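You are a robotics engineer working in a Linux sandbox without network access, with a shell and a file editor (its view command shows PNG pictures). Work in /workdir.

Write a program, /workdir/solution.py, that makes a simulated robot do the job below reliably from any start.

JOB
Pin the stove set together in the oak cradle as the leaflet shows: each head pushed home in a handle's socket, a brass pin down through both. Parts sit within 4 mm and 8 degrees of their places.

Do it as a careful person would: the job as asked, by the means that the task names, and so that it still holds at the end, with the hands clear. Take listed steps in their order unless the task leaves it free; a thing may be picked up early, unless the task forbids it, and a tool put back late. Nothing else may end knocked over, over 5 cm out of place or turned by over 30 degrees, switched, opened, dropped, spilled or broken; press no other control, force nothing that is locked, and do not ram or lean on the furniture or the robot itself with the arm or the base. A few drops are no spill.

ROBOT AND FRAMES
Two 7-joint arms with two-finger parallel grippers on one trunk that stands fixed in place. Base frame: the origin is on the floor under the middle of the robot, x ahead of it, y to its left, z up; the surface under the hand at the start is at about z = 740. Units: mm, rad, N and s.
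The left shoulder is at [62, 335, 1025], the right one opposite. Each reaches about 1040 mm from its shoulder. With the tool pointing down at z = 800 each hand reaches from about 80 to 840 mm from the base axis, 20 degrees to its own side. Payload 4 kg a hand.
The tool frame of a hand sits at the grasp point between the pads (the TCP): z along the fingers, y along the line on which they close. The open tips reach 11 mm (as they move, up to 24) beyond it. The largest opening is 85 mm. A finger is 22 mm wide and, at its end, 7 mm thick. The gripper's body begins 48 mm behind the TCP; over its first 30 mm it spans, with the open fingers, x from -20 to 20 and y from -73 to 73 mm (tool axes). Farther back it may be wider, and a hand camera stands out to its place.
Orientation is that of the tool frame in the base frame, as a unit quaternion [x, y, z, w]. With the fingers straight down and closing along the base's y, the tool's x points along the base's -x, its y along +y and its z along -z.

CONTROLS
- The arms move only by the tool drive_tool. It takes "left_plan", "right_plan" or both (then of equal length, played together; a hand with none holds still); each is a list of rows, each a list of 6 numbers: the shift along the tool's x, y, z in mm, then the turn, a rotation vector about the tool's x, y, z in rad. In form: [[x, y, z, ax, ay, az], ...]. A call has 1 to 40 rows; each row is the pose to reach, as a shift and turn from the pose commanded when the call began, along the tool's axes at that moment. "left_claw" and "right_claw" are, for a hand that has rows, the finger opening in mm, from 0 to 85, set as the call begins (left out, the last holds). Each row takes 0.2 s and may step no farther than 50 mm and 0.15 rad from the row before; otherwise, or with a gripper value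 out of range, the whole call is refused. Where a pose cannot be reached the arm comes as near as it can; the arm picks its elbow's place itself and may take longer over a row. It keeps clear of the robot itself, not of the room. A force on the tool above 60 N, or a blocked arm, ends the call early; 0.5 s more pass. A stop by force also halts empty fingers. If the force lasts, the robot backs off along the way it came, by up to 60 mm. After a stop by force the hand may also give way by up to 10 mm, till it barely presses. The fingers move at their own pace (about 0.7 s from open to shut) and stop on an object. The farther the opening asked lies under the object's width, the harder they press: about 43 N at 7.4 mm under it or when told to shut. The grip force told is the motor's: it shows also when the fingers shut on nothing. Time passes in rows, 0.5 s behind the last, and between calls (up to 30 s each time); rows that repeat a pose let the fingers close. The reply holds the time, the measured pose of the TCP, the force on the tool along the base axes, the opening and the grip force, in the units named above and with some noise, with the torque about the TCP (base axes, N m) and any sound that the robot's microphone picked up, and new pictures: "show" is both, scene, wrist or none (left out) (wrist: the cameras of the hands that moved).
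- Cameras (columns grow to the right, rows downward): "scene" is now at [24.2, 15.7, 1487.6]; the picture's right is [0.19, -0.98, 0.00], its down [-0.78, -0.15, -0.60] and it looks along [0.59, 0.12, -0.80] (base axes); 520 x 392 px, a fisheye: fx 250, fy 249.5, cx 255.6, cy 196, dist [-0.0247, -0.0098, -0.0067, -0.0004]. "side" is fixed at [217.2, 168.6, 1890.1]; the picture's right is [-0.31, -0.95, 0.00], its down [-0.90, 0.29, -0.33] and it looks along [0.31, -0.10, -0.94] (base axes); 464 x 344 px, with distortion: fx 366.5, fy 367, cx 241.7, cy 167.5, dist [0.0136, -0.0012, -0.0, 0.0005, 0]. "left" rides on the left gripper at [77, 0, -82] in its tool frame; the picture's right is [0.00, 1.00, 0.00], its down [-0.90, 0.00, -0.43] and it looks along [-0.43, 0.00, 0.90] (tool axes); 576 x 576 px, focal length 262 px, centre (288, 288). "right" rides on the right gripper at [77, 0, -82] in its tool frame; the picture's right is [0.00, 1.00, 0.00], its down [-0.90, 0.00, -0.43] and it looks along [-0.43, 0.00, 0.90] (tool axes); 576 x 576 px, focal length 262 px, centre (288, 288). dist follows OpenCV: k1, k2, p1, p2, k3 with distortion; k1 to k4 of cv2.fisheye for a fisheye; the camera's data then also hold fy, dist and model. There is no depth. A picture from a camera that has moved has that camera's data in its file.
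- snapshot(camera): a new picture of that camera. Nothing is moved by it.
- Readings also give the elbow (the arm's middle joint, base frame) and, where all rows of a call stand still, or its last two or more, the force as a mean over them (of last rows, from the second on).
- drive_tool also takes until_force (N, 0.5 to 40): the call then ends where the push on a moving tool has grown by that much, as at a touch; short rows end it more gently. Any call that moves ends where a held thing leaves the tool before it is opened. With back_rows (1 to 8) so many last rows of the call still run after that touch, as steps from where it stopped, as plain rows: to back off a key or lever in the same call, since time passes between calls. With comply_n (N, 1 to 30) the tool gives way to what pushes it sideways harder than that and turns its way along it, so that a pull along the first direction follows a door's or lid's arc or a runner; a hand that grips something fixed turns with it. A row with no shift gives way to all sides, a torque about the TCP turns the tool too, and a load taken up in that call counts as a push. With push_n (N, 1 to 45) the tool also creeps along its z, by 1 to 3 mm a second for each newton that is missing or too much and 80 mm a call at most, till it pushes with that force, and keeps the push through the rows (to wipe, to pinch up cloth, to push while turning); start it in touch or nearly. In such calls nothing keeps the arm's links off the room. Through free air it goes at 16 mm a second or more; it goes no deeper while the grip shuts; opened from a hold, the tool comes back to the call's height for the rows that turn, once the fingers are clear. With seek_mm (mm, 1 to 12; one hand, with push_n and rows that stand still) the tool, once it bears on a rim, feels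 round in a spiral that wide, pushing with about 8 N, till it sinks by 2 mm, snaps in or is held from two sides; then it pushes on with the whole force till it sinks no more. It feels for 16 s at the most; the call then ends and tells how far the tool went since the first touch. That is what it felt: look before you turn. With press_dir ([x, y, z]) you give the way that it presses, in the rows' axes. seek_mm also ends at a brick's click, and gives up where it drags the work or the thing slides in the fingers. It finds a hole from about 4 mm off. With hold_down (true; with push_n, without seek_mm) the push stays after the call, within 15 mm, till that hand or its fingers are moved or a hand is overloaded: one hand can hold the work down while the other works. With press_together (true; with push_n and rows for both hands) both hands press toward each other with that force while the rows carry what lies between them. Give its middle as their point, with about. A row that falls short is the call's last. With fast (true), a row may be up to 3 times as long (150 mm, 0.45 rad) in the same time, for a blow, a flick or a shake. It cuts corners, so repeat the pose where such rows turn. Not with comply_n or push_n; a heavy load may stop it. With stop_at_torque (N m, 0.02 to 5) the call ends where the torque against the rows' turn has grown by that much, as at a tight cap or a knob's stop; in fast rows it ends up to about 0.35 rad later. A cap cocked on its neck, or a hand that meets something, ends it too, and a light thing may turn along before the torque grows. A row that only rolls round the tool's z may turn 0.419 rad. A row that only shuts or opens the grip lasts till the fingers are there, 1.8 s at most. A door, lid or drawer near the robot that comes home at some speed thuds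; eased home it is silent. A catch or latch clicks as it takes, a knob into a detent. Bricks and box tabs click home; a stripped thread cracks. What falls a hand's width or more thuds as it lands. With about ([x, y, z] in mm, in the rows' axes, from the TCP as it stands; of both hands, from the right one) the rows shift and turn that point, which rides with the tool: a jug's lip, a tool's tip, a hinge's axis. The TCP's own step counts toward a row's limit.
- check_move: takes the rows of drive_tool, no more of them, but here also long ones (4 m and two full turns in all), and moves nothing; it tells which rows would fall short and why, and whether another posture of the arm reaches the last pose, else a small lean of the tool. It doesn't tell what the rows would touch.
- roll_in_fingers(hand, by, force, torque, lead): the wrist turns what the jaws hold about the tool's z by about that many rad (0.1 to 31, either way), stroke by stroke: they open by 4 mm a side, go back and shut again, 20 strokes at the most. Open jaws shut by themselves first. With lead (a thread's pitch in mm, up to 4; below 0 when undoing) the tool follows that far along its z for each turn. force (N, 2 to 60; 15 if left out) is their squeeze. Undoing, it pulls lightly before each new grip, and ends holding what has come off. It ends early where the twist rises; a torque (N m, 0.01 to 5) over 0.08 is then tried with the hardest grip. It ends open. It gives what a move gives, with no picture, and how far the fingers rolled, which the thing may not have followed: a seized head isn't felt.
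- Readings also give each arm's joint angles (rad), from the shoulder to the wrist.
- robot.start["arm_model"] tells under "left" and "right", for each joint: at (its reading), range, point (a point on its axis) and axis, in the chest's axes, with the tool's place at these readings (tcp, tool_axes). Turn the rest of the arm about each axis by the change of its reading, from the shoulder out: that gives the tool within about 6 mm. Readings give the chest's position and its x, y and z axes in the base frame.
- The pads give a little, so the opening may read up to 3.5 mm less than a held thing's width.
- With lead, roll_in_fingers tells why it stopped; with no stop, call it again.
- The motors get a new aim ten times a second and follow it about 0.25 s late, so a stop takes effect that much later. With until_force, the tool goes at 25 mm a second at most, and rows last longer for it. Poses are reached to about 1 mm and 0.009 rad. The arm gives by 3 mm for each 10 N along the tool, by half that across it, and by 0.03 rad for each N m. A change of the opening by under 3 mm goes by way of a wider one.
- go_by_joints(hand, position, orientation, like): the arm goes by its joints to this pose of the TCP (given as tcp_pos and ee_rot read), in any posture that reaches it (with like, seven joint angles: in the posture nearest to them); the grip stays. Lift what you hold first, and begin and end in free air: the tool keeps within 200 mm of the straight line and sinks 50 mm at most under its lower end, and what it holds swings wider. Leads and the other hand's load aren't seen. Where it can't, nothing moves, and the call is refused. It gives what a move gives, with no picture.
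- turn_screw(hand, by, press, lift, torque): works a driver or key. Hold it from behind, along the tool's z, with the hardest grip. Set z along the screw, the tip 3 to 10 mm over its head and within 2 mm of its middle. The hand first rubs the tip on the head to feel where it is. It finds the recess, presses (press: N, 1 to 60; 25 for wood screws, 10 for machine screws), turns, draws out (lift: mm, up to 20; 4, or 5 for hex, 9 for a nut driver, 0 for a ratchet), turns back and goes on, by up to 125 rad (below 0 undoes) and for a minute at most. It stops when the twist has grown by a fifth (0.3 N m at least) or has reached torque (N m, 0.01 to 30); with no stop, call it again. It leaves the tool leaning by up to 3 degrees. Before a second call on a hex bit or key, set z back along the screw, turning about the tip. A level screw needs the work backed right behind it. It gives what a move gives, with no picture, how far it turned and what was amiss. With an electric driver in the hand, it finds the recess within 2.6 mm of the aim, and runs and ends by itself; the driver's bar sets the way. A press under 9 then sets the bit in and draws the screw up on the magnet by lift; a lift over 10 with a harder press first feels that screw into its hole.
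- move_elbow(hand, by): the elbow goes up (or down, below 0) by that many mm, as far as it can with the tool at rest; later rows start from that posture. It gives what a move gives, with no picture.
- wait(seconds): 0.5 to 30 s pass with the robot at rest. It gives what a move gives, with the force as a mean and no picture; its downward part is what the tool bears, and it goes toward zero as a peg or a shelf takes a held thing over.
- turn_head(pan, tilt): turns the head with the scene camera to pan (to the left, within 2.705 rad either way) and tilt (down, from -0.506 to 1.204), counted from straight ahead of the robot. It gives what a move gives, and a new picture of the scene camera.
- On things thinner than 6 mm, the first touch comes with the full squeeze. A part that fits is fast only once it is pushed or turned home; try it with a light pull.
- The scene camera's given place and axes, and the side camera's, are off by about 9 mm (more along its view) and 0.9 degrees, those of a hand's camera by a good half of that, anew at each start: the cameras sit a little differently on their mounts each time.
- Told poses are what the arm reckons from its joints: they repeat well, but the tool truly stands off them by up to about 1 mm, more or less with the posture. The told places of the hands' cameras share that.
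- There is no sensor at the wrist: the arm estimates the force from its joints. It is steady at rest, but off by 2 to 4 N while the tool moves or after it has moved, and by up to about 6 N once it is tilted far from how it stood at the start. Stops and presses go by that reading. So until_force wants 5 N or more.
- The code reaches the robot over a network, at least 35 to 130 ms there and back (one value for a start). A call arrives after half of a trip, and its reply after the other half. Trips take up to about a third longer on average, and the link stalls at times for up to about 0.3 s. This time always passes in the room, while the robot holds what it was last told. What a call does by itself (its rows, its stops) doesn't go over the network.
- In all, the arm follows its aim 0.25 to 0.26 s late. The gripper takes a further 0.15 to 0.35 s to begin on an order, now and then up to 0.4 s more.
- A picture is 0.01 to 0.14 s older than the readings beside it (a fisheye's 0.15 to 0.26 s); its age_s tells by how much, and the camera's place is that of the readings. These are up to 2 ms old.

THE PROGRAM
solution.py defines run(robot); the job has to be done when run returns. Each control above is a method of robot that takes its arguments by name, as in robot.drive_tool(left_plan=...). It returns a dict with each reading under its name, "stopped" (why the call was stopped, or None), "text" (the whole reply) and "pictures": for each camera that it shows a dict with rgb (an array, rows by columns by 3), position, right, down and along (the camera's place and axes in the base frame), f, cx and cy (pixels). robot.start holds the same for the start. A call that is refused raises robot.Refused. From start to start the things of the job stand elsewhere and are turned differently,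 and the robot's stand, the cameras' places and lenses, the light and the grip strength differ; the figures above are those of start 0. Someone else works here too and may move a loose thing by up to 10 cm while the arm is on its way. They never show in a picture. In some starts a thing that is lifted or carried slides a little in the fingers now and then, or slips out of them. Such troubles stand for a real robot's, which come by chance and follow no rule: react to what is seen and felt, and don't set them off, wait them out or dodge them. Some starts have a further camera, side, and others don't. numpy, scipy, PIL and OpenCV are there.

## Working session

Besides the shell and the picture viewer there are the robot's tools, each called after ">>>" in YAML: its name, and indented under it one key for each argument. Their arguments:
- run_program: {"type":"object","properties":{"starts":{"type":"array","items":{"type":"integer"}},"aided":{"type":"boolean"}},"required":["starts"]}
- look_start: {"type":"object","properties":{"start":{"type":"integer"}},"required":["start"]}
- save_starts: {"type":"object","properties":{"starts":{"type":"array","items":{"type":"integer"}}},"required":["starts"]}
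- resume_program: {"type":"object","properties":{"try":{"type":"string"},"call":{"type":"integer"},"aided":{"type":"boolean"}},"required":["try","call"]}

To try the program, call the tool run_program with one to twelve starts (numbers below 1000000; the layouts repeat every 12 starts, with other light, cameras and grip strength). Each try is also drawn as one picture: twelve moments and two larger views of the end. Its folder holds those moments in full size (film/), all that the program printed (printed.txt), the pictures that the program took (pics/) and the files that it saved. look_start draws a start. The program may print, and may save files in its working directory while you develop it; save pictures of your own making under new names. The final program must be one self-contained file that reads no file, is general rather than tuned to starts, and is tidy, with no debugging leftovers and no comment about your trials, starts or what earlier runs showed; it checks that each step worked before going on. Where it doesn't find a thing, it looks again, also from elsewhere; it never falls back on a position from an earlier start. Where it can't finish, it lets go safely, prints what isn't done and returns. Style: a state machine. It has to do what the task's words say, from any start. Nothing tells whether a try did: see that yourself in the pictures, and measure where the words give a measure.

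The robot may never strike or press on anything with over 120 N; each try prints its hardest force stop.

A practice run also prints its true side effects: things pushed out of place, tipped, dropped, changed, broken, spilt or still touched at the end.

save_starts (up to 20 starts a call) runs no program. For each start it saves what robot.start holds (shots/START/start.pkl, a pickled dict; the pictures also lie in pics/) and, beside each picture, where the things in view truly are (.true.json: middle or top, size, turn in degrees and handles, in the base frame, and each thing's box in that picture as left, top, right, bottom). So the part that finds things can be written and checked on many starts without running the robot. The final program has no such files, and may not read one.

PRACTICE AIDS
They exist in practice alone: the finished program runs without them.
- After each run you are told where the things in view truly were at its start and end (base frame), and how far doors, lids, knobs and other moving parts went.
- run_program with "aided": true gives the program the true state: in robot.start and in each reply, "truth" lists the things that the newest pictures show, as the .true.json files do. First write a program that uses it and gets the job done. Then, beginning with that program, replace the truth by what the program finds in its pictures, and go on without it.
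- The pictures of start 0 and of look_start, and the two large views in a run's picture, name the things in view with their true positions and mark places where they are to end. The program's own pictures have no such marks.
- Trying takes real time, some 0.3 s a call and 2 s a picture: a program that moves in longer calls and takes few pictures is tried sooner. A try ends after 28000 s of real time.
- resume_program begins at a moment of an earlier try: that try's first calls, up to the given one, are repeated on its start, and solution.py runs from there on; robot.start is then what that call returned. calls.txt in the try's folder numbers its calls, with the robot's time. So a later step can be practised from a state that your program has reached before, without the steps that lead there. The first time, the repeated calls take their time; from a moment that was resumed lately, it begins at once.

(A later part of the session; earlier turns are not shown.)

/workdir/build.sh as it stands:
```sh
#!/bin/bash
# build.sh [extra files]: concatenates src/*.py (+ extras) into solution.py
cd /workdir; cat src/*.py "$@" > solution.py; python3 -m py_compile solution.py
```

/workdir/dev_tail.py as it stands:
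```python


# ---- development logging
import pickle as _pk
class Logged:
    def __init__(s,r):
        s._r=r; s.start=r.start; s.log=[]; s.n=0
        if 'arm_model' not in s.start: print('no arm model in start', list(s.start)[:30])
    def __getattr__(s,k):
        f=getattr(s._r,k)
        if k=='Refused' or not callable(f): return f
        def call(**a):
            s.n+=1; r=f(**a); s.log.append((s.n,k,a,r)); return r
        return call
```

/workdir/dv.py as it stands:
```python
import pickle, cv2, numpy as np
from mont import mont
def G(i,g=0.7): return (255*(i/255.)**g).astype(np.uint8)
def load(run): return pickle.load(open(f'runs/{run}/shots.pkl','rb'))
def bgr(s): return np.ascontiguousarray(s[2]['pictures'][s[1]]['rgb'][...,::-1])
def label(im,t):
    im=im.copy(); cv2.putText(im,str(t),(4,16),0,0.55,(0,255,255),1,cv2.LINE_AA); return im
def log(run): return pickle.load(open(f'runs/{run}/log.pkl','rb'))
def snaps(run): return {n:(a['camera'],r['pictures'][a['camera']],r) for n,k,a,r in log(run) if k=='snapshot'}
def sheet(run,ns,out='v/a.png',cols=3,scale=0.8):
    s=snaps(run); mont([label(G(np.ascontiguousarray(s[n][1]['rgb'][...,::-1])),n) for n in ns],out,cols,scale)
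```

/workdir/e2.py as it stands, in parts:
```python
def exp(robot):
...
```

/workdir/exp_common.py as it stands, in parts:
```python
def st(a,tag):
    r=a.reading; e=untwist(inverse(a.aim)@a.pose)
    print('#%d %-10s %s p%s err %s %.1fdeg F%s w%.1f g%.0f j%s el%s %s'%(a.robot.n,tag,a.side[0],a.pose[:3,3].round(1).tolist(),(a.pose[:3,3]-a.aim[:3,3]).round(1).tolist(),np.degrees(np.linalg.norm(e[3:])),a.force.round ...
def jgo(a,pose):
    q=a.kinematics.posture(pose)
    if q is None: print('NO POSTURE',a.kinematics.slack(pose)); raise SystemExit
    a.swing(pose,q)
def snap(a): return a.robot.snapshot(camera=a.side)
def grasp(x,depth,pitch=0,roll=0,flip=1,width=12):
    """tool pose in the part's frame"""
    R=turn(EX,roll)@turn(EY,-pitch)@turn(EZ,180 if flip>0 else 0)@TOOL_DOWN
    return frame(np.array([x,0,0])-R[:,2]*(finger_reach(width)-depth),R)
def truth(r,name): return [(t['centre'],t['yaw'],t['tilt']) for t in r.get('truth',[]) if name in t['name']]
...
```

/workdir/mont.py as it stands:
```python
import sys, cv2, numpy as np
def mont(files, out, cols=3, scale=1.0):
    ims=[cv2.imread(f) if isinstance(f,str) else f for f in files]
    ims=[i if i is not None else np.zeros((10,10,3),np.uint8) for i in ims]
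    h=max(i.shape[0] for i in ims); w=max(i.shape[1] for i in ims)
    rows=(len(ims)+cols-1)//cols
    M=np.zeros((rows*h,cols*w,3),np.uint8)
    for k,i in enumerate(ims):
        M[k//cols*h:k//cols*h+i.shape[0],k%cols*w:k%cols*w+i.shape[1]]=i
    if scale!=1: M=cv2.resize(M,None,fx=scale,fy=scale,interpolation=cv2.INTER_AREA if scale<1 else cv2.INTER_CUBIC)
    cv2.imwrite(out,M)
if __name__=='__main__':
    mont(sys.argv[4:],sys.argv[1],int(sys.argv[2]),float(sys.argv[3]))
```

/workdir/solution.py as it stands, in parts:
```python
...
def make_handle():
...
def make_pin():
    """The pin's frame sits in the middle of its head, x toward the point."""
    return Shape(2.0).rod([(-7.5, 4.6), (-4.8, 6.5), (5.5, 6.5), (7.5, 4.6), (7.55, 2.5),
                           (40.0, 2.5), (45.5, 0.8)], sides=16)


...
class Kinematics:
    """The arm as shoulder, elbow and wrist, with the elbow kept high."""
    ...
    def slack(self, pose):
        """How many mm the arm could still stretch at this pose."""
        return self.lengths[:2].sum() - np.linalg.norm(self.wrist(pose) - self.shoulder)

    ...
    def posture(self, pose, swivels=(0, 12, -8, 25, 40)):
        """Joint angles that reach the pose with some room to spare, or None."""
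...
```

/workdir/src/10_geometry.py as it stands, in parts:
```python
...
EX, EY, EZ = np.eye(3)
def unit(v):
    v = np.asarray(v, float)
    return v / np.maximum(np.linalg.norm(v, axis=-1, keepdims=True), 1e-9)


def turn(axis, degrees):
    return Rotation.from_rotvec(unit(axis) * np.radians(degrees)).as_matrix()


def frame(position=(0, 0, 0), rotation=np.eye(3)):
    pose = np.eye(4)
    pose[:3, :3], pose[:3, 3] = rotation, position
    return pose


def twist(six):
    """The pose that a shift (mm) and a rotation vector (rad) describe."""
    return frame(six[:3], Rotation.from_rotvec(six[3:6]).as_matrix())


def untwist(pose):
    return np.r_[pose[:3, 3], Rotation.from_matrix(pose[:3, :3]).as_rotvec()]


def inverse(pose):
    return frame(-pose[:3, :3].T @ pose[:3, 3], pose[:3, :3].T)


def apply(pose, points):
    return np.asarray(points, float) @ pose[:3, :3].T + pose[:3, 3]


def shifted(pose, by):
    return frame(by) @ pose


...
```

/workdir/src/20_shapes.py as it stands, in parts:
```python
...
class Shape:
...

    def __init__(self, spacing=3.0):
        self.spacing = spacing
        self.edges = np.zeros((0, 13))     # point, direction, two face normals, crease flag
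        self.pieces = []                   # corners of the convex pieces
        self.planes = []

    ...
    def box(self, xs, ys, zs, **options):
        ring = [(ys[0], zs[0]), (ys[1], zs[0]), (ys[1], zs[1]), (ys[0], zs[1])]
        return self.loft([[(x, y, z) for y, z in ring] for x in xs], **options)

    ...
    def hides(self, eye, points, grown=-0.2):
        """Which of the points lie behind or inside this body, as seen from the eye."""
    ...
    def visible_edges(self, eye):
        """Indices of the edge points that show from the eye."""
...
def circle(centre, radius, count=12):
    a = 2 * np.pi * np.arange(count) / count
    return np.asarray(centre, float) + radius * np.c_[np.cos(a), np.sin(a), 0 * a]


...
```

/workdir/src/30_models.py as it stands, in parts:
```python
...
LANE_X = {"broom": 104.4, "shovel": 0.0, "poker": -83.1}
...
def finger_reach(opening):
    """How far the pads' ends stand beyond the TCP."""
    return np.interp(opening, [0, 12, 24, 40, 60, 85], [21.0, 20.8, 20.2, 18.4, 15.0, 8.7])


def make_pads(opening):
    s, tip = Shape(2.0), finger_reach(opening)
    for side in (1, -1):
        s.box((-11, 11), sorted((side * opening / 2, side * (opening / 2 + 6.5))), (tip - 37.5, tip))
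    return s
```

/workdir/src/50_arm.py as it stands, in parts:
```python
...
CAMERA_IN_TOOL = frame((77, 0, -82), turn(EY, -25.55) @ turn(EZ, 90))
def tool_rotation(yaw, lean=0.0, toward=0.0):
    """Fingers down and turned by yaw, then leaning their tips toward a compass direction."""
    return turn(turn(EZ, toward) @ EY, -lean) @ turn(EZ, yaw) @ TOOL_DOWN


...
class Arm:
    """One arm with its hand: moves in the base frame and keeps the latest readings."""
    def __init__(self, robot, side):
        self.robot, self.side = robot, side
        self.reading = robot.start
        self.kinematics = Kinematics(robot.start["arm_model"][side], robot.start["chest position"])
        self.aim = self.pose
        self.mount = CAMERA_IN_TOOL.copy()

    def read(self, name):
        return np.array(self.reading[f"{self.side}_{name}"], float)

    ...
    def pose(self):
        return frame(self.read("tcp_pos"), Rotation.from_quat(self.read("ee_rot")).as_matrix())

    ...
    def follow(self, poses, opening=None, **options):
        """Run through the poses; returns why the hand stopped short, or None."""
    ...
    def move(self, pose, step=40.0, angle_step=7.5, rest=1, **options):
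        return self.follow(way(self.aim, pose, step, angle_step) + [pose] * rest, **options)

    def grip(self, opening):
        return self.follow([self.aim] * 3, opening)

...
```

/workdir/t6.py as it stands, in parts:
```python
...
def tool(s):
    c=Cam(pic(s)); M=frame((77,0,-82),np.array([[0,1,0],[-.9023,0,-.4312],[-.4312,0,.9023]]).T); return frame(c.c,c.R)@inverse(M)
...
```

```bash
cd /workdir && git mv 2>/dev/null; mv src/50_arm.py src/35_arm.py; cat > src/40_view.py <<'E'
# ---------------------------------------------------------------- pictures and model fits

class View:
    """A hand camera's picture. Its camera follows later corrections of the arm's mount."""

    def __init__(self, picture, arm, opening):
        axes = Rotation.from_matrix(np.c_[picture["right"], picture["down"], picture["along"]])
        self.tool = frame(picture["position"], axes.as_matrix()) @ inverse(CAMERA_IN_TOOL)
        self.arm, self.opening = arm, opening
        self.focal, self.centre = picture["f"], np.array([picture["cx"], picture["cy"]]) - 0.5
        self.image = cv2.GaussianBlur(np.float32(picture["rgb"]), (0, 0), 0.6)
        self.free = self._beside_fingers()

    @property
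    def camera(self):
        return self.tool @ self.arm.mount

    def _beside_fingers(self):
        tip = finger_reach(self.opening)
        corners = [(11, self.opening / 2, tip), (11, -self.opening / 2, tip), (0, 0, -48)]
        a, b, palm = self.project(apply(self.tool, corners))
        s, top = abs(a[0] - b[0]) / 2, (a[1] + b[1]) / 2
        outline = np.array([(s - 3, top - 4), (s + 19, top - 4), (s + 39, top + 8), (1.2 * s + 54, top + 54),
                            (1.35 * s + 104, top + 63), (320, 505 - 0.6 * s), (320, 600), (-5, 600), (-5, 488),
                            (1.4 * s - 2, 488), (1.25 * s - 3, 420), (s - 3, top + 40)])
        middle = np.interp(outline[:, 1], [top, 500], [(a[0] + b[0]) / 2, palm[0]])
        free = np.pad(np.ones(np.subtract(self.image.shape[:2], 8), np.uint8), 4)
        for side in (1, -1):
            cv2.fillPoly(free, [np.int32(np.c_[middle + side * outline[:, 0], outline[:, 1]])], 0)
        return free

    def project(self, points):
        """Pixels of base-frame points; those behind the camera land outside the picture."""
        local = apply(inverse(self.camera), points)
        pixels = self.focal * local[..., :2] / np.maximum(local[..., 2:], 1) + self.centre
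        return np.where(local[..., 2:] > 1, pixels, -100.0)

    def shows(self, pixels):
        u, v = np.moveaxis(np.clip(pixels.round(), 0, len(self.free) - 1).astype(int), -1, 0)
        return self.free[v, u] > 0

    def sample(self, image, pixels):
        return cv2.remap(image, np.float32(pixels), None, cv2.INTER_CUBIC, borderMode=cv2.BORDER_REPLICATE)

    def edge_offsets(self, pixels, normals, reach):
        """For each pixel, how far along its normal the likeliest edge lies, and how clear that edge is."""
        steps = np.arange(-reach - 1, reach + 1.01, 0.5)
        line = pixels[:, None] + normals[:, None] * steps[:, None]
        tangents = (normals[:, ::-1] * (1, -1))[:, None]
        profile = sum(self.sample(self.image, line + aside * tangents) for aside in (-1.2, 0, 1.2)) / 3
        slope = np.linalg.norm(profile[:, 2:] - profile[:, :-2], axis=2)
        contrast = (slope / (np.linalg.norm(profile[:, 1:-1], axis=2) + 40))[:, 1:-1]
        contrast *= (slope[:, 1:-1] >= slope[:, :-2]) & (slope[:, 1:-1] > slope[:, 2:])
        steps = steps[2:-2]
        best = (np.minimum(contrast, 0.12) * np.exp(-(steps / reach) ** 2)).argmax(axis=1)
        rows = np.arange(len(best))
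        before, at, after = (slope[rows, best + k] for k in range(3))
        clear = np.clip((contrast[rows, best] - 0.015) / 0.05, 0, 1)
        offsets = steps[best] + 0.25 * (before - after) / np.minimum(before - 2 * at + after, -1e-6)
        return np.where(clear > 0, offsets, 0), clear


class Body:
    """A shape at a pose. Its leeway (mm and degrees, in its own axes) is how far off that pose may be."""

    def __init__(self, shape, pose, leeway=(0, 0, 0, 0, 0, 0)):
        self.shape, self.pose = shape, pose
        self.leeway = np.r_[leeway[:3], np.radians(leeway[3:])]
        self.seen = 0          # edge points that the pictures should show
        self.support = 0.0     # the share of them that they do show

    def outline(self, view, others=()):
        """The visible edge points in the camera's frame, their pixels and the edges' normals there."""
        eye = view.camera[:3, 3]
        edges = self.shape.edges[self.shape.visible_edges(apply(inverse(self.pose), eye))]
        points = apply(self.pose, edges[:, :3])
        pixels = view.project(points)
        keep = view.shows(pixels) if self.shape.maskable else np.ones(len(pixels), bool)
        for other in others:
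            back = inverse(other.pose)
            keep[keep] = ~other.shape.hides(apply(back, eye), apply(back, points[keep]), 0.3)
        edges, pixels = edges[keep], pixels[keep]
        tangents = unit(view.project(apply(self.pose, edges[:, :3] + 0.5 * edges[:, 3:6])) - pixels)
        return edges[:, :3], pixels, tangents[:, ::-1] * (1, -1)


MOUNT_LEEWAY = np.array([4, 4, 5, 0.01, 0.01, 0.01])


def fit(sightings, reaches=(6, 4, 3, 2, 1.5), mounts=(), covers=()):
    """Move bodies, and the given arms' camera mounts, until their edges lie on those in the pictures.

    sightings: (body, view) pairs. covers: bodies that stay where they are and may hide the others.
    """
    bodies = list(dict.fromkeys(body for body, _ in sightings))
    column = {thing: 6 * k for k, thing in enumerate(bodies + list(mounts))}
    starts = [body.pose for body in bodies] + [CAMERA_IN_TOOL] * len(mounts)
    stiffness = 1 / np.maximum(np.concatenate([b.leeway for b in bodies] + [MOUNT_LEEWAY] * len(mounts)), 1e-5) ** 2
    for reach in reaches:
        slopes, offsets, weights, owners = [], [], [], []
        for body, view in sightings:
            others = [b for b, v in sightings if v is view and b is not body and b.shape.maskable] + list(covers)
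            points, pixels, normals = body.outline(view, others)
            if not len(points):
                continue
            to_camera = inverse(view.camera) @ body.pose
            local = apply(to_camera, points)
            pull = np.c_[normals, -(normals * local[:, :2]).sum(1) / local[:, 2]] * view.focal / local[:, 2:]
            own = pull @ to_camera[:3, :3]
            rows = np.zeros((len(points), len(stiffness)))
            rows[:, column[body]:column[body] + 6] = np.c_[own, np.cross(points, own)]
            if view.arm in column:
                rows[:, column[view.arm]:column[view.arm] + 6] = -np.c_[pull, np.cross(local, pull)]
            offset, clear = view.edge_offsets(pixels, normals, reach)
            slopes.append(rows), offsets.append(offset), weights.append(clear)
            owners += [column[body]] * len(points)
        if not owners:
            for body in bodies:
                body.seen, body.support = 0, 0.0
            return
        slopes, offsets, weights = map(np.concatenate, (slopes, offsets, weights))
        now = [body.pose for body in bodies] + [arm.mount for arm in mounts]
        back = np.concatenate([untwist(inverse(pose) @ start) for pose, start in zip(now, starts)])
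        step = np.zeros(len(stiffness))
        for softness in reach * np.array([1, 0.6, 0.4, 0.3, 0.25, 0.25, 0.25]):
            trust = 0.5 * weights / (1 + ((offsets - slopes @ step) / softness) ** 2)
            step = np.linalg.solve(slopes.T @ (slopes * trust[:, None]) + np.diag(stiffness),
                                   slopes.T @ (trust * offsets) + stiffness * back)
        for body in bodies:
            body.pose = body.pose @ twist(step[column[body]:])
        for arm in mounts:
            arm.mount = arm.mount @ twist(step[column[arm]:])
    matched = (np.abs(offsets - slopes @ step) < 1.0) & (weights > 0.1)
    for body in bodies:
        mine = np.equal(owners, column[body])
        body.seen, body.support = int(mine.sum()), matched[mine].sum() / max(mine.sum(), 1)


E
sed -i 's/    def __init__(self, spacing=3.0):/    def __init__(self, spacing=3.0, maskable=True):/; s/        self.spacing = spacing$/        self.spacing, self.maskable = spacing, maskable/' src/20_shapes.py
sed -i 's/s, tip = Shape(2.0), finger_reach(opening)/s, tip = Shape(2.0, maskable=False), finger_reach(opening)/' src/30_models.py
cat > core.py <<'E'
"""dev: loads the sources and gives helpers"""
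import glob
from dv import *
for _f in sorted(glob.glob('/workdir/src/*.py')): exec(compile(open(_f).read(),_f,'exec'))
class FA:
    def __init__(s,side,six=None):
        s.side=side; s.mount=CAMERA_IN_TOOL@(twist(np.array(six)) if six is not None else np.eye(4))
def arms0():
    x=np.load('cal0.npy'); return {'left':FA('left',x[:6]),'right':FA('right',x[7:13])}
def views(run,arms):
    out={}; w={'left':85,'right':85}
    for n,k,a,r in log(run):
        for s in w:
            if s+'_grip_width' in r: w[s]=r[s+'_grip_width']
        if k=='snapshot' and a['camera'] in w: out[n]=View(r['pictures'][a['camera']],arms[a['camera']],w[a['camera']]); out[n].truth=r.get('truth')
    return out
def draw(view,bodies,box=None,size=460,pad=15,mask=False,covers=(),tag=None):
    px=[b.outline(view,[o for o in list(bodies)+list(covers) if o is not b and o.shape.maskable])[1] for b in bodies]; uv=np.concatenate(px) if px else np.zeros((0,2))
    if box is None and len(uv):
        c=(uv.min(0)+uv.max(0))/2; h=min((uv.max(0)-uv.min(0)).max()/2+pad,287); c=np.clip(c,h,575-h); box=(*(c-h).astype(int),*(c+h).astype(int))
    if box is None: box=(0,0,576,576)
    im=view.image[...,::-1].clip(0,255).copy()
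    if mask: im[view.free==0]=im[view.free==0]*0.7+(0,0,60)
    z=size/max(box[2]-box[0],box[3]-box[1])
    im=cv2.resize(G(im[box[1]:box[3],box[0]:box[2]]),None,fx=z,fy=z,interpolation=cv2.INTER_CUBIC)
    for p in ((uv-box[:2]+0.5)*z-0.5): cv2.circle(im,tuple(np.round(p*16).astype(int).tolist()),14,(255,80,0),-1,cv2.LINE_AA,4)
    return label(im,tag) if tag is not None else im
def show(T):
    e=Rotation.from_matrix(T[:3,:3]).as_euler('ZYX',degrees=True); return 'p%s ypr%s'%(T[:3,3].round(1).tolist(),e.round(1).tolist())
E
cat geo.py | head -20
cat > t8.py <<'E'
from core import *
import time
exec(open('exp_common.py').read().split('def run')[0])
A=arms0(); V=views('006_start0',A); ims=[]
for name,mk,gx,w,d,ns in (('shovel',make_shovel,-48,13,6,(26,28,30,32,34,36)),('poker',make_poker,-55,11,5,(46,48,50,52,54,56))):
    s=mk()
    for n in ns:
        v=V[n]; g=grasp(gx,d,0,0,1,w); b=Body(s,v.tool@inverse(g),(3,2,3,2,5,2)); t=time.time(); fit([(b,v)])
        print(name,n,show(g@inverse(v.tool)@b.pose),'| base',show(b.pose),b.seen,round(b.support,2),'%.2fs'%(time.time()-t))
        if n in (26,30,34,46,50,54): ims.append(draw(v,[b],mask=True,box=(100,120,476,496)))
mont(ims,'v/a.png',3)
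E
python3 t8.py
```

```text
import numpy as np, cv2
from scipy.spatial.transform import Rotation as Rot
np.set_printoptions(precision=2,suppress=True,linewidth=160)
class Cam:
    def __init__(s,pic,corr=np.zeros(6)):
        R=np.array([pic['right'],pic['down'],pic['along']],float).T
        u,_,v=np.linalg.svd(R); R=u@v
        s.c=np.array(pic['position'],float)+R@corr[:3]; s.R=R@Rot.from_rotvec(corr[3:6]).as_matrix()
        s.f=pic['f']*(1+(corr[6] if len(corr)>6 else 0)); s.pp=np.array([pic['cx'],pic['cy']])-0.5; s.rgb=pic['rgb']
    def proj(s,P):
        Q=(np.asarray(P,float)-s.c)@s.R
        return Q[...,:2]/np.maximum(Q[...,2:],1e-3)*s.f+s.pp
    def ray(s,uv):
        uv=np.asarray(uv,float); d=np.concatenate([(uv-s.pp)/s.f,np.ones(uv.shape[:-1]+(1,))],-1)
        return d@s.R.T
    def onz(s,uv,z):
        d=s.ray(uv); return s.c+d*((z-s.c[2])/d[...,2:])
def tri(cams,uvs):
    A=np.zeros((3,3));b=np.zeros(3)
    for c,uv in zip(cams,uvs):
shovel 26 p[-0.2, 0.1, 0.2] ypr[-0.0, -0.1, 0.1] | base p[634.0, 303.1, 752.2] ypr[-85.8, 0.0, 0.2] 155 0.84 0.01s
shovel 28 p[-0.3, -0.4, -0.5] ypr[-0.3, 0.0, 0.4] | base p[633.7, 303.2, 751.7] ypr[-86.1, 0.2, 0.6] 110 0.9 0.01s
shovel 30 p[-0.4, -0.4, -2.0] ypr[-0.2, -2.1, 0.7] | base p[633.3, 304.1, 839.6] ypr[-86.0, -2.1, 0.8] 110 0.9 0.01s
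shovel 32 p[-0.4, -0.4, -1.8] ypr[-0.2, -2.2, 0.7] | base p[636.7, 137.0, 833.4] ypr[-90.4, -2.1, 0.5] 110 0.92 0.01s
shovel 34 p[-0.4, -0.4, -2.1] ypr[-0.1, -1.9, 0.3] | base p[637.9, 136.8, 788.0] ypr[-90.2, -1.5, 0.4] 110 0.95 0.01s
shovel 36 p[-0.3, -0.4, -2.4] ypr[-0.2, -1.6, 0.3] | base p[638.1, 130.4, 787.0] ypr[-90.2, -0.8, 0.5] 110 0.94 0.01s
poker 46 p[-0.2, 0.8, -1.0] ypr[0.0, 0.5, -0.3] | base p[444.2, 303.2, 752.2] ypr[-72.0, -3.1, -0.3] 192 0.8 0.01s
poker 48 p[-0.4, -0.4, -0.8] ypr[-0.1, 0.9, 0.1] | base p[444.3, 303.4, 752.5] ypr[-72.1, -2.6, 0.1] 143 0.85 0.01s
poker 50 p[-0.4, -0.5, -1.1] ypr[0.1, 1.3, -0.5] | base p[443.7, 303.4, 841.9] ypr[-71.9, -2.2, -0.5] 146 0.82 0.01s
poker 52 p[-0.3, -0.5, -0.8] ypr[0.1, 1.0, 0.2] | base p[554.0, 136.6, 835.0] ypr[-89.8, 0.7, 0.1] 146 0.84 0.01s
poker 54 p[-0.2, -0.3, -0.6] ypr[0.1, 0.7, 1.2] | base p[554.0, 136.7, 787.9] ypr[-89.7, 0.5, 1.2] 148 0.84 0.01s
poker 56 p[-0.2, -0.3, -0.6] ypr[0.1, 0.7, 1.2] | base p[554.5, 131.5, 787.6] ypr[-90.1, 0.6, 1.2] 148 0.86 0.01s
```

View /workdir/v/a.png

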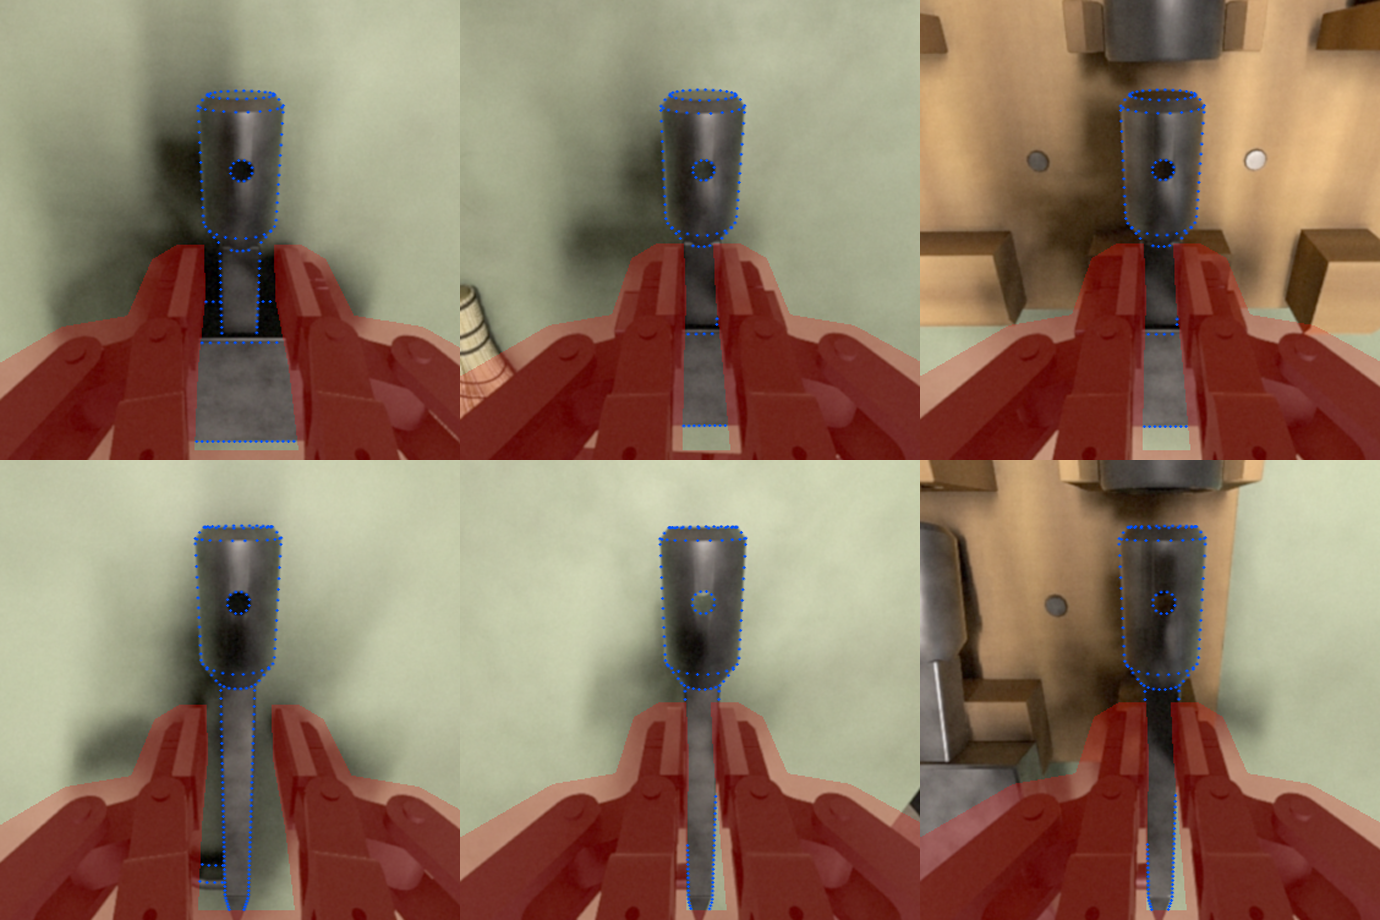

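```bash
cd /workdir && cat >> exp_common.py <<'E'
def look(a): return View(snap(a)['pictures'][a.side],a,a.opening)
def show(T):
    e=Rotation.from_matrix(T[:3,:3]).as_euler('ZYX',degrees=True); return 'p%s ypr%s'%(T[:3,3].round(1).tolist(),e.round(1).tolist())
def arms_cal(robot):
    L,R=Arm(robot,'left'),Arm(robot,'right')
    L.mount=CAMERA_IN_TOOL@twist(np.array([-3.59,0.25,1.51,3.36e-3,-1.90e-3,4.47e-3])); R.mount=CAMERA_IN_TOOL@twist(np.array([3.15,-1.35,2.08,5.63e-3,3.30e-3,-1.29e-3]))
    return L,R
def inhand(a,s,g,lee=(3,1,3,2,5,1)):
    v=look(a); b=Body(s,v.tool@inverse(g),lee); fit([(b,v)]); g2=inverse(b.pose)@v.tool
    print('   inhand',show(g@inverse(g2)),b.seen,round(b.support,2),'base',show(b.pose)); return g2
E
cat > e2.py <<'E'
def exp(robot):
    L,R=arms_cal(robot); C=frame((638.1,88.9,740))
    jgo(R,frame((450,-250,950),tool_rotation(180)))
    for lane,mk,(x,y,z,yaw,pt),gx,roll,w,depth in (('broom',make_broom,(806,462,752.3,-86.9,0),-33,10,24,4.5),('shovel',make_shovel,(634.4,303.5,752.2,-85.8,0),-48,0,13,6),('poker',make_poker,(444.7,303.6,753.4,-72,-3.5),-43,0,11,5)):
        P=frame((x,y,z),turn(EZ,yaw)@turn(EY,pt)); s=mk()
        g=grasp(gx,depth,0,roll,1,w); T=P@g
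        jgo(L,shifted(T,(0,0,80))); L.grip(w+12)
        L.move(T,step=15); st(L,'down'); inhand(L,s,g,(3,3,3,2,5,1))
        L.grip(0); st(L,'shut'); inhand(L,s,g)
        L.move(shifted(T,(0,0,15)),step=5); inhand(L,s,g)
        L.move(shifted(T,(0,0,80)),step=20); st(L,'lift'); g2=inhand(L,s,g)
        seat=C@frame((LANE_X[lane],0,46),turn(EZ,-90)); 
        D=seat@frame(rotation=turn(EY,1.2))@g2
        L.move(shifted(D,(0,43,30)),step=30); g2=inhand(L,s,g2)
        D=seat@frame(rotation=turn(EY,1.2))@g2
        L.move(shifted(D,(0,43,0.3)),step=10,rest=3); st(L,'lower'); inhand(L,s,g2)
        L.move(shifted(D,(0,-6,0.3)),step=3,until_force=12); st(L,'home %s'%D[:3,3].round(1)); inhand(L,s,g2)
        L.follow([L.aim]*4,push_n=15,press_dir=(L.aim[:3,:3].T@-EY).tolist()); st(L,'press'); L.aim=L.pose
        L.grip(w+12); st(L,'open'); snap(L)
        L.move(shifted(L.aim,(0,0,50))); print(truth(snap(L),lane),truth(snap(L),'handle'))
    jgo(L,frame((450,380,950),tool_rotation(90))); st(L,'park')
E
./build.sh dev_tail.py exp_common.py e2.py
```

```text
(no output)
```

>>> resume_program:
  try: "004_start0"
  call: 68
  aided: true

```text
start 0: the program ran to its end; ended at 187 s after 68 calls; force stops 0; side effects: none; picture: runs/007_start0/film.png
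truly, at the start (base frame, mm): socket handle middle [696.0, -196.0, 751.0], turned 2.0 degrees; poker head middle [433.0, 380.0, 749.0], turned -72.0 degrees; brass pin middle [512.0, -226.0, 770.0], turned -90.0 degrees; socket handle middle [677.0, -272.0, 751.0], turned -6.0 degrees; shovel head middle [629.0, 377.0, 752.0], turned -86.0 degrees; brass pin middle [512.0, -269.0, 771.0], turned -90.0 degrees; socket handle middle [604.0, -382.0, 751.0], turned -5.0 degrees; stove broom head middle [802.0, 537.0, 752.0], turned -87.0 degrees; brass pin middle [513.0, -314.0, 771.0], turned -90.0 degrees
truly, at the end (base frame, mm): socket handle middle [555.0, -6.0, 786.0], turned -90.0 degrees; poker head middle [567.0, 164.0, 785.0], turned -90.0 degrees; brass pin middle [512.0, -226.0, 770.0], turned -90.0 degrees; socket handle middle [638.0, -6.0, 786.0], turned -90.0 degrees; shovel head middle [637.0, 161.0, 785.0], turned -90.0 degrees; brass pin middle [512.0, -269.0, 771.0], turned -90.0 degrees; socket handle middle [742.0, -6.0, 786.0], turned -90.0 degrees; stove broom head middle [743.0, 164.0, 785.0], turned -90.0 degrees; brass pin middle [513.0, -314.0, 771.0], turned -90.0 degrees
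 1.0, -0.0, 1.1, 0.0, 1.1, 1.2] el[388, 222, 1265]  
#41 open       l p[638.2, 134.7, 800.2] err [-0.4, 0.0, -0.1] 0.2deg F[2.2, -1.9, -0.5] w25.6 g0 j[0.3, 1.0, -0.0, 1.1, 0.0, 1.1, 1.2] el[388, 223, 1266]  
[([637.0, 161.0, 785.0], -90.0, 0)] [([555.0, -6.0, 786.0], -90.0, 0), ([638.0, -6.0, 786.0], -90.0, 0), ([742.0, -6.0, 786.0], -90.0, 0)]
#48 down       l p[430.8, 344.8, 766.4] err [-0.3, -0.5, -0.2] 0.2deg F[1.1, -1.4, 1.9] w23.7 g0 j[-0.1, 0.6, -0.0, 2.1, -0.1, 0.4, 1.4] el[305, 363, 1366]  
   inhand p[-0.5, 1.1, 0.8] ypr[0.1, -0.3, 0.2] 176 0.89 base p[444.9, 303.4, 753.7] ypr[-71.8, -3.8, 0.2]
#50 shut       l p[430.8, 344.9, 766.6] err [-0.3, -0.4, 0.0] 0.1deg F[1.4, -0.6, 1.4] w12.2 g42 j[-0.1, 0.6, -0.0, 2.1, -0.1, 0.4, 1.4] el[304, 363, 1366]  
   inhand p[-0.4, 0.0, 1.2] ypr[-0.1, 0.2, 0.2] 113 0.86 base p[444.0, 303.2, 754.3] ypr[-72.0, -3.2, 0.2]
   inhand p[-0.5, 0.0, 1.2] ypr[0.1, 0.1, 0.2] 112 0.92 base p[444.3, 303.9, 769.5] ypr[-71.8, -3.3, 0.2]
#54 lift       l p[431.1, 344.8, 846.9] err [-0.0, -0.5, 0.3] 0.1deg F[0.4, -1.1, -5.8] w12.2 g43 j[-0.1, 0.4, -0.0, 2.1, -0.1, 0.6, 1.4] el[236, 354, 1406]  
   inhand p[-0.5, -0.1, 1.0] ypr[0.1, 0.3, 0.5] 113 0.9 base p[443.7, 303.4, 834.5] ypr[-71.8, -3.2, 0.5]
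   inhand p[0.1, 0.1, 0.2] ypr[-0.0, -0.0, 0.9] 113 0.9 base p[554.2, 131.1, 815.9] ypr[-89.8, 1.1, 0.8]
#58 lower      l p[555.7, 174.3, 803.9] err [0.3, 0.1, 2.4] 0.5deg F[-1.3, -1.3, 2.5] w12.2 g42 j[0.3, 0.8, -0.0, 1.5, 0.0, 0.9, 1.2] el[344, 249, 1325]  
   inhand p[-0.1, 0.0, -0.1] ypr[-0.0, 0.3, 0.0] 113 0.9 base p[554.9, 131.8, 788.3] ypr[-89.7, 1.8, 0.4]
#60 home [555.4 131.2 801.2] l p[555.4, 129.7, 802.1] err [-0.0, 4.5, 0.6] 0.1deg F[-0.9, 3.7, -1.3] w12.2 g42 j[0.4, 0.8, -0.0, 1.5, 0.0, 0.9, 1.2] el[346, 226, 1315]  
   inhand p[-0.5, -0.2, 1.2] ypr[0.0, -1.8, 0.2] 126 0.68 base p[554.0, 87.5, 788.0] ypr[-89.8, -0.6, 0.1]
#62 press      l p[555.8, 129.4, 801.5] err [0.4, 4.2, -0.0] 0.5deg F[-2.3, 12.4, 0.8] w12.2 g43 j[0.4, 0.8, -0.0, 1.5, 0.0, 0.9, 1.2] el[347, 224, 1314]  
#63 open       l p[555.7, 129.5, 801.3] err [-0.1, 0.1, -0.2] 0.0deg F[-0.3, -0.8, -1.7] w23.0 g0 j[0.4, 0.8, -0.0, 1.5, 0.0, 0.9, 1.2] el[347, 224, 1314]  
[([567.0, 164.0, 785.0], -90.0, 0)] [([555.0, -6.0, 786.0], -90.0, 0), ([638.0, -6.0, 786.0], -90.0, 0), ([742.0, -6.0, 786.0], -90.0, 0)]
#68 park       l p[449.8, 380.0, 950.1] err [-0.2, 0.0, 0.1] 0.2deg F[2.1, -1.1, -1.4] w23.0 g0 j[-0.1, 0.3, -0.0, 1.8, 0.0, 1.0, 1.7] el[185, 352, 1426]
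```

```bash
cd /workdir && sed -E 's/ j\[[^]]*\] el\[[^]]*\]//' $(ls -d runs/*| tail -1)/printed.txt | cut -c1-230 | head -30
```

```text
#4 down       l p[801.9, 494.8, 767.8] err [0.4, -0.0, 0.0] 0.4deg F[1.1, -1.9, 0.1] w35.8 g0  
   inhand p[-0.2, 0.1, 1.0] ypr[-0.1, -0.2, -0.4] 150 0.85 base p[805.9, 461.8, 753.3] ypr[-87.1, -0.1, -0.6]
#6 shut       l p[802.0, 494.9, 768.0] err [0.5, 0.1, 0.2] 0.4deg F[0.7, -1.2, -0.8] w27.2 g43  
   inhand p[-0.2, -0.0, 0.5] ypr[-0.1, -0.4, 0.1] 106 0.87 base p[805.9, 461.9, 752.8] ypr[-87.1, -0.2, -0.0]
   inhand p[-0.3, -0.1, 0.4] ypr[-0.3, -0.4, 0.3] 107 0.82 base p[805.5, 461.5, 767.3] ypr[-87.3, -0.3, 0.1]
#10 lift       l p[801.2, 494.4, 848.0] err [-0.3, -0.4, 0.2] 0.2deg F[0.3, -1.2, -1.8] w27.2 g43  
   inhand p[-0.3, -0.2, 0.5] ypr[-0.3, -0.5, 0.2] 107 0.84 base p[804.8, 461.6, 832.7] ypr[-87.3, -0.4, 0.0]
   inhand p[0.0, 0.1, 0.1] ypr[0.1, -0.2, 0.0] 107 0.83 base p[742.2, 131.5, 815.5] ypr[-89.9, 1.0, -0.1]
#14 lower      l p[740.2, 163.9, 802.2] err [0.5, -0.2, 0.1] 0.2deg F[-0.3, -0.2, -0.7] w27.2 g43  
   inhand p[-0.7, 0.1, -0.8] ypr[0.2, 1.1, 0.2] 106 0.76 base p[742.6, 131.9, 785.6] ypr[-89.7, 2.1, 0.1]
#16 home [739.7 121.1 801.8] l p[740.4, 120.0, 801.9] err [0.7, 4.9, -0.2] 0.4deg F[-0.6, 4.3, -0.1] w27.2 g43  
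   inhand p[-1.1, -0.3, -1.0] ypr[-0.1, 1.6, -0.0] 109 0.63 base p[742.4, 88.5, 784.8] ypr[-90.0, 2.9, -0.2]
#18 press      l p[740.9, 119.9, 801.9] err [1.2, 4.8, -0.2] 0.8deg F[-2.4, 11.0, 1.7] w27.2 g42  
#19 open       l p[740.8, 120.0, 801.7] err [-0.1, 0.1, -0.2] 0.0deg F[1.1, -0.9, -0.9] w36.5 g0  
[([743.0, 164.0, 785.0], -90.0, 0)] [([555.0, -6.0, 786.0], -90.0, 0), ([638.0, -6.0, 786.0], -90.0, 0), ([742.0, -6.0, 786.0], -90.0, 0)]
#26 down       l p[630.9, 351.7, 766.7] err [0.0, 0.3, -0.2] 0.2deg F[2.0, -0.7, -1.6] w25.3 g0  
   inhand p[0.1, 0.4, 1.3] ypr[0.2, -0.1, 0.2] 150 0.79 base p[634.4, 303.4, 753.1] ypr[-85.7, 0.0, 0.2]
#28 shut       l p[631.0, 351.7, 766.9] err [0.1, 0.3, -0.1] 0.2deg F[2.1, -0.4, -1.2] w14.1 g43  
   inhand p[0.2, 0.2, 1.3] ypr[-0.0, -0.1, 0.5] 112 0.89 base p[634.3, 303.4, 753.2] ypr[-85.9, -0.0, 0.5]
   inhand p[0.2, 0.2, 1.5] ypr[-0.0, -0.2, 0.5] 112 0.86 base p[634.1, 302.8, 767.9] ypr[-85.9, -0.2, 0.5]
#32 lift       l p[630.6, 351.3, 847.6] err [-0.3, -0.1, 0.6] 0.1deg F[-1.2, -1.4, -3.5] w14.1 g43  
   inhand p[0.1, 0.1, 1.3] ypr[-0.1, -0.1, 0.5] 112 0.85 base p[633.7, 302.8, 833.9] ypr[-86.0, -0.1, 0.5]
   inhand p[0.0, 0.0, 0.4] ypr[0.1, -0.2, 0.2] 111 0.9 base p[637.3, 131.4, 815.8] ypr[-89.7, 0.9, 0.1]
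#36 lower      l p[638.5, 180.0, 800.2] err [0.4, 0.3, -0.4] 0.2deg F[-0.7, -0.3, -3.4] w14.1 g43  
   inhand p[0.0, 0.0, -0.1] ypr[0.1, 0.0, -0.2] 111 0.93 base p[637.5, 131.3, 785.7] ypr[-90.2, 1.3, -0.2]
#38 home [638.1 136.7 800.3] l p[638.3, 135.5, 801.3] err [0.2, 4.8, 0.7] 0.2deg F[-1.0, 4.5, -0.8] w14.1 g43  
   inhand p[0.1, 0.1, 0.2] ypr[0.1, -0.1, 0.0] 110 0.53 base p[637.9, 86.9, 787.1] ypr[-90.0, 1.0, 0.0]
#40 press      l p[638.6, 134.7, 800.3] err [0.5, 4.0, -0.3] 0.7deg F[-2.0, 10.9, 0.1] w14.1 g43  
#41 open       l p[638.2, 134.7, 800.2] err [-0.4, 0.0, -0.1] 0.2deg F[2.2, -1.9, -0.5] w25.6 g0  
[([637.0, 161.0, 785.0], -90.0, 0)] [([555.0, -6.0, 786.0], -90.0, 0), ([638.0, -6.0, 786.0], -90.0, 0), ([742.0, -6.0, 786.0], -90.0, 0)]
```

```bash
cd /workdir && tail -2 runs/007_start0/calls.txt; python3 -c "
from dv import *
s=snaps('007_start0'); k=list(s); print(k); sheet('007_start0',[20,22,42,44,64,66])"
```

```text
135 184.8 s snapshot
136 187.2 s go_by_joints
[5, 7, 9, 11, 13, 15, 17, 20, 22, 23, 27, 29, 31, 33, 35, 37, 39, 42, 44, 45, 49, 51, 53, 55, 57, 59, 61, 64, 66, 67]
```

View /workdir/v/a.png

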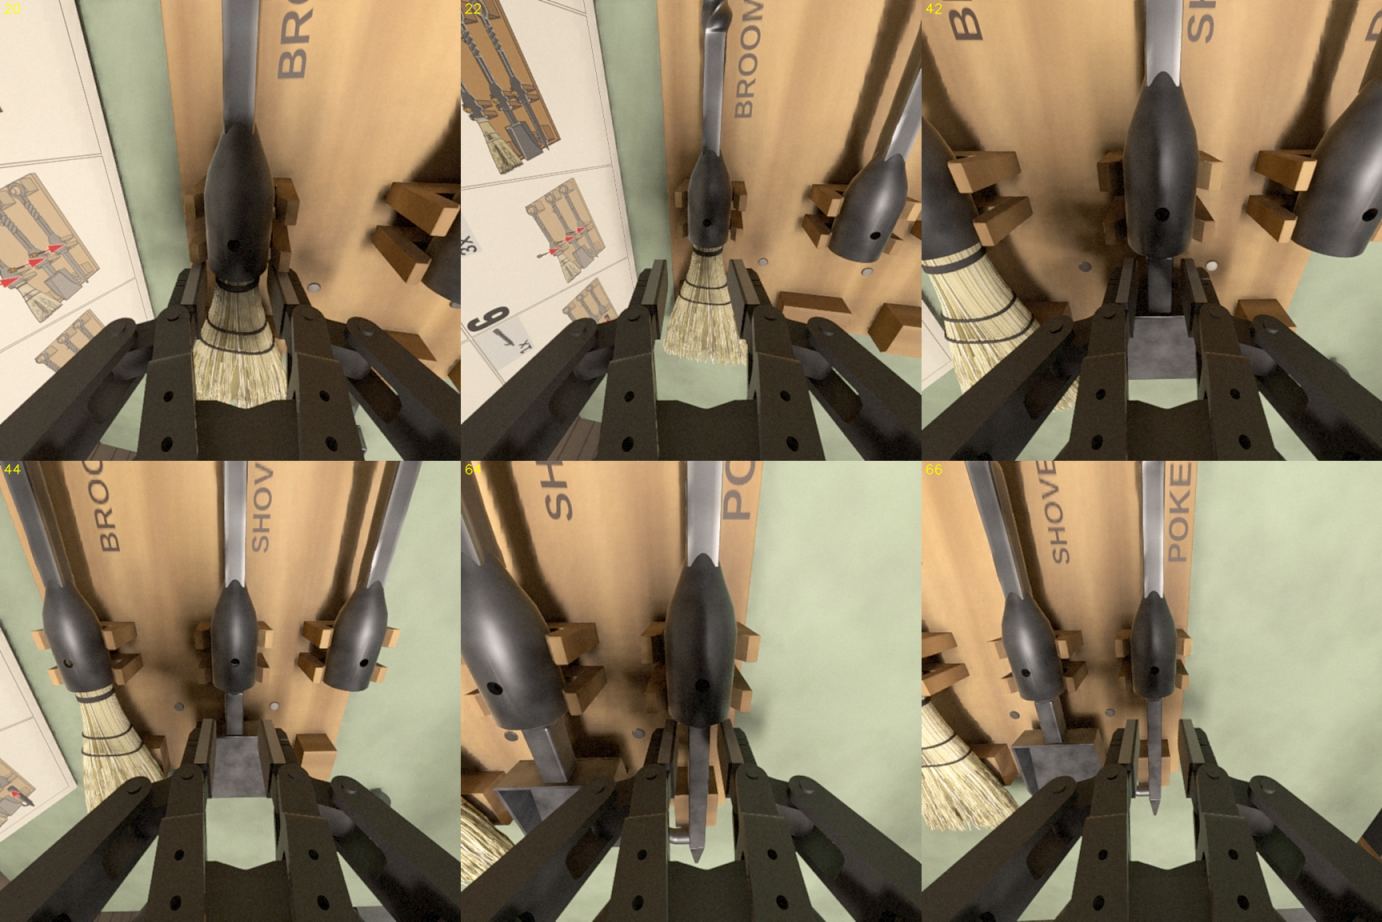

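```bash
cd /workdir && cat > e3.py <<'E'
def exp(robot):
    L,R=arms_cal(robot); C=frame((638.1,88.9,740)); s=make_pin(); h=make_handle()
    DOWN=turn(EY,90)
    jgo(L,frame((600,290,900),tool_rotation(90,15,-90)))
    for lane,(x,y),lean,pyaw,off in (('broom',(511.8,-226.2),22,70,(0,0)),('shovel',(512.1,-269.5),12,45,(1.5,0)),('poker',(512.9,-314.7),0,45,(0,2.5))):
        Rt=tool_rotation(0,lean,0); depth=4.5*np.cos(np.radians(lean))
        g=inverse(frame((0,0,0),DOWN))@frame(-Rt[:,2]*(24-depth),Rt)
        P=frame((x,y,790),turn(EZ,pyaw)@DOWN); T=P@g
        jgo(R,shifted(T,(0,0,60))); R.grip(30); st(R,'hover')
        v=look(R); b=Body(s,P,(1,3,3,0,1,1)); 
        R.move(T,step=15); st(R,'down'); snap(R)
        R.grip(0); st(R,'shut'); snap(R)
        R.move(shifted(T,(0,0,75)),step=12); st(R,'lift'); g2=inhand(R,s,g,(2,0.7,2,0,4,1))
        seat=C@frame((LANE_X[lane],-0.5,69),DOWN); D=seat@g
        R.move(shifted(D,(0,0,60)),step=30); st(R,'over %.0f'%R.kinematics.slack(R.aim)); 
        R.move(shifted(D,(*off,42)),step=8,rest=3); st(R,'near'); g2=inhand(R,s,g2,(2,0.7,2,0,4,1)); snap(L)
        R.move(shifted(D,(*off,-3)),step=2,until_force=8); st(R,'in %s'%D[:3,3].round(1)); snap(R); snap(L)
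        if R.pose[2,3]>D[2,3]+4:
            R.follow([R.aim]*3,push_n=12,seek_mm=4,press_dir=(R.aim[:3,:3].T@-EZ).tolist()); st(R,'seek'); print(R.reading['text'][:400]); R.aim=R.pose; snap(R); snap(L)
        R.grip(28); st(R,'open'); snap(R)
        R.move(shifted(R.aim,(0,0,50))); print(truth(snap(R),'pin')); snap(L)
    jgo(R,frame((450,-250,950),tool_rotation(90)))
E
./build.sh dev_tail.py exp_common.py e3.py; python3 - <<'E'
exec(open('/workdir/solution.py').read())
import pickle
s0=pickle.load(open('/workdir/shots/0/start.pkl','rb')); K={k:Kinematics(s0['arm_model'][k],s0['chest position']) for k in('left','right')}
print(K['left'].posture(frame((600,290,900),tool_rotation(90,15,-90))))
for X,lean,pyaw in ((742,22,70),(638,12,45),(555,0,45)):
    Rt=tool_rotation(0,lean,0)
    for z in (828,890): print(K['right'].posture(frame((X-7,89,z),Rt)),K['right'].slack(frame((X-7,89,z),Rt)))
    print(' pick',K['right'].posture(frame((512,-270,808),turn(EZ,pyaw)@Rt)))
E
```

```text
[-7.39474301e-02  6.84909061e-01  4.68424158e-17  1.38975617e+00
 -2.93148460e-01  1.10445594e+00  1.78244735e+00]
[6.43049466e-01 1.19297133e+00 4.93161540e-16 5.86582365e-01
 2.59845668e-01 1.06393932e+00 2.40603065e+00] 30.71813045817703
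[6.43049466e-01 1.15426229e+00 2.79651796e-16 4.74351119e-01
 2.42439158e-01 1.21016712e+00 2.44733259e+00] 20.141279183345432
 pick [-1.18394136e-01  6.38310010e-01 -2.80490177e-17  1.95233341e+00
 -7.24067306e-01  5.82986215e-01 -1.18298583e+00]
[ 6.90870964e-01  1.03718947e+00 -1.82223300e-18  8.84891787e-01
  1.52277581e-01  1.06210419e+00  2.38691093e+00] 69.22374546333901
[ 6.90870964e-01  9.82417365e-01 -5.26320236e-17  7.98866396e-01
  1.42549453e-01  1.20138124e+00  2.40973990e+00] 56.60218808572256
 pick [ 3.54062102e-02  5.92362030e-01 -1.76107525e-17  1.97084516e+00
 -3.34813355e-01  4.45924175e-01 -2.09849323e+00]
[ 7.09351472e-01  9.90343439e-01 -1.13344970e-16  9.65720071e-01
  1.02277859e-16  1.18552914e+00  2.43220773e+00] 82.17068919206167
[ 7.09351472e-01  9.33194895e-01 -1.65593510e-16  8.81309249e-01
  1.37110285e-16  1.32708851e+00  2.43220773e+00] 68.67411996881947
 pick [ 1.31754408e-01  6.51735117e-01 -2.92573886e-17  1.79716886e+00
  2.77894205e-17  6.92688674e-01 -2.48798235e+00]
```

```bash
cd /workdir && sed -i 's/,22,70,/,22,-90,/; s/,12,45,/,12,-90,/; s/,0,45,/,0,-45,/' e3.py && ./build.sh dev_tail.py exp_common.py e3.py
```

```text
(no output)
```

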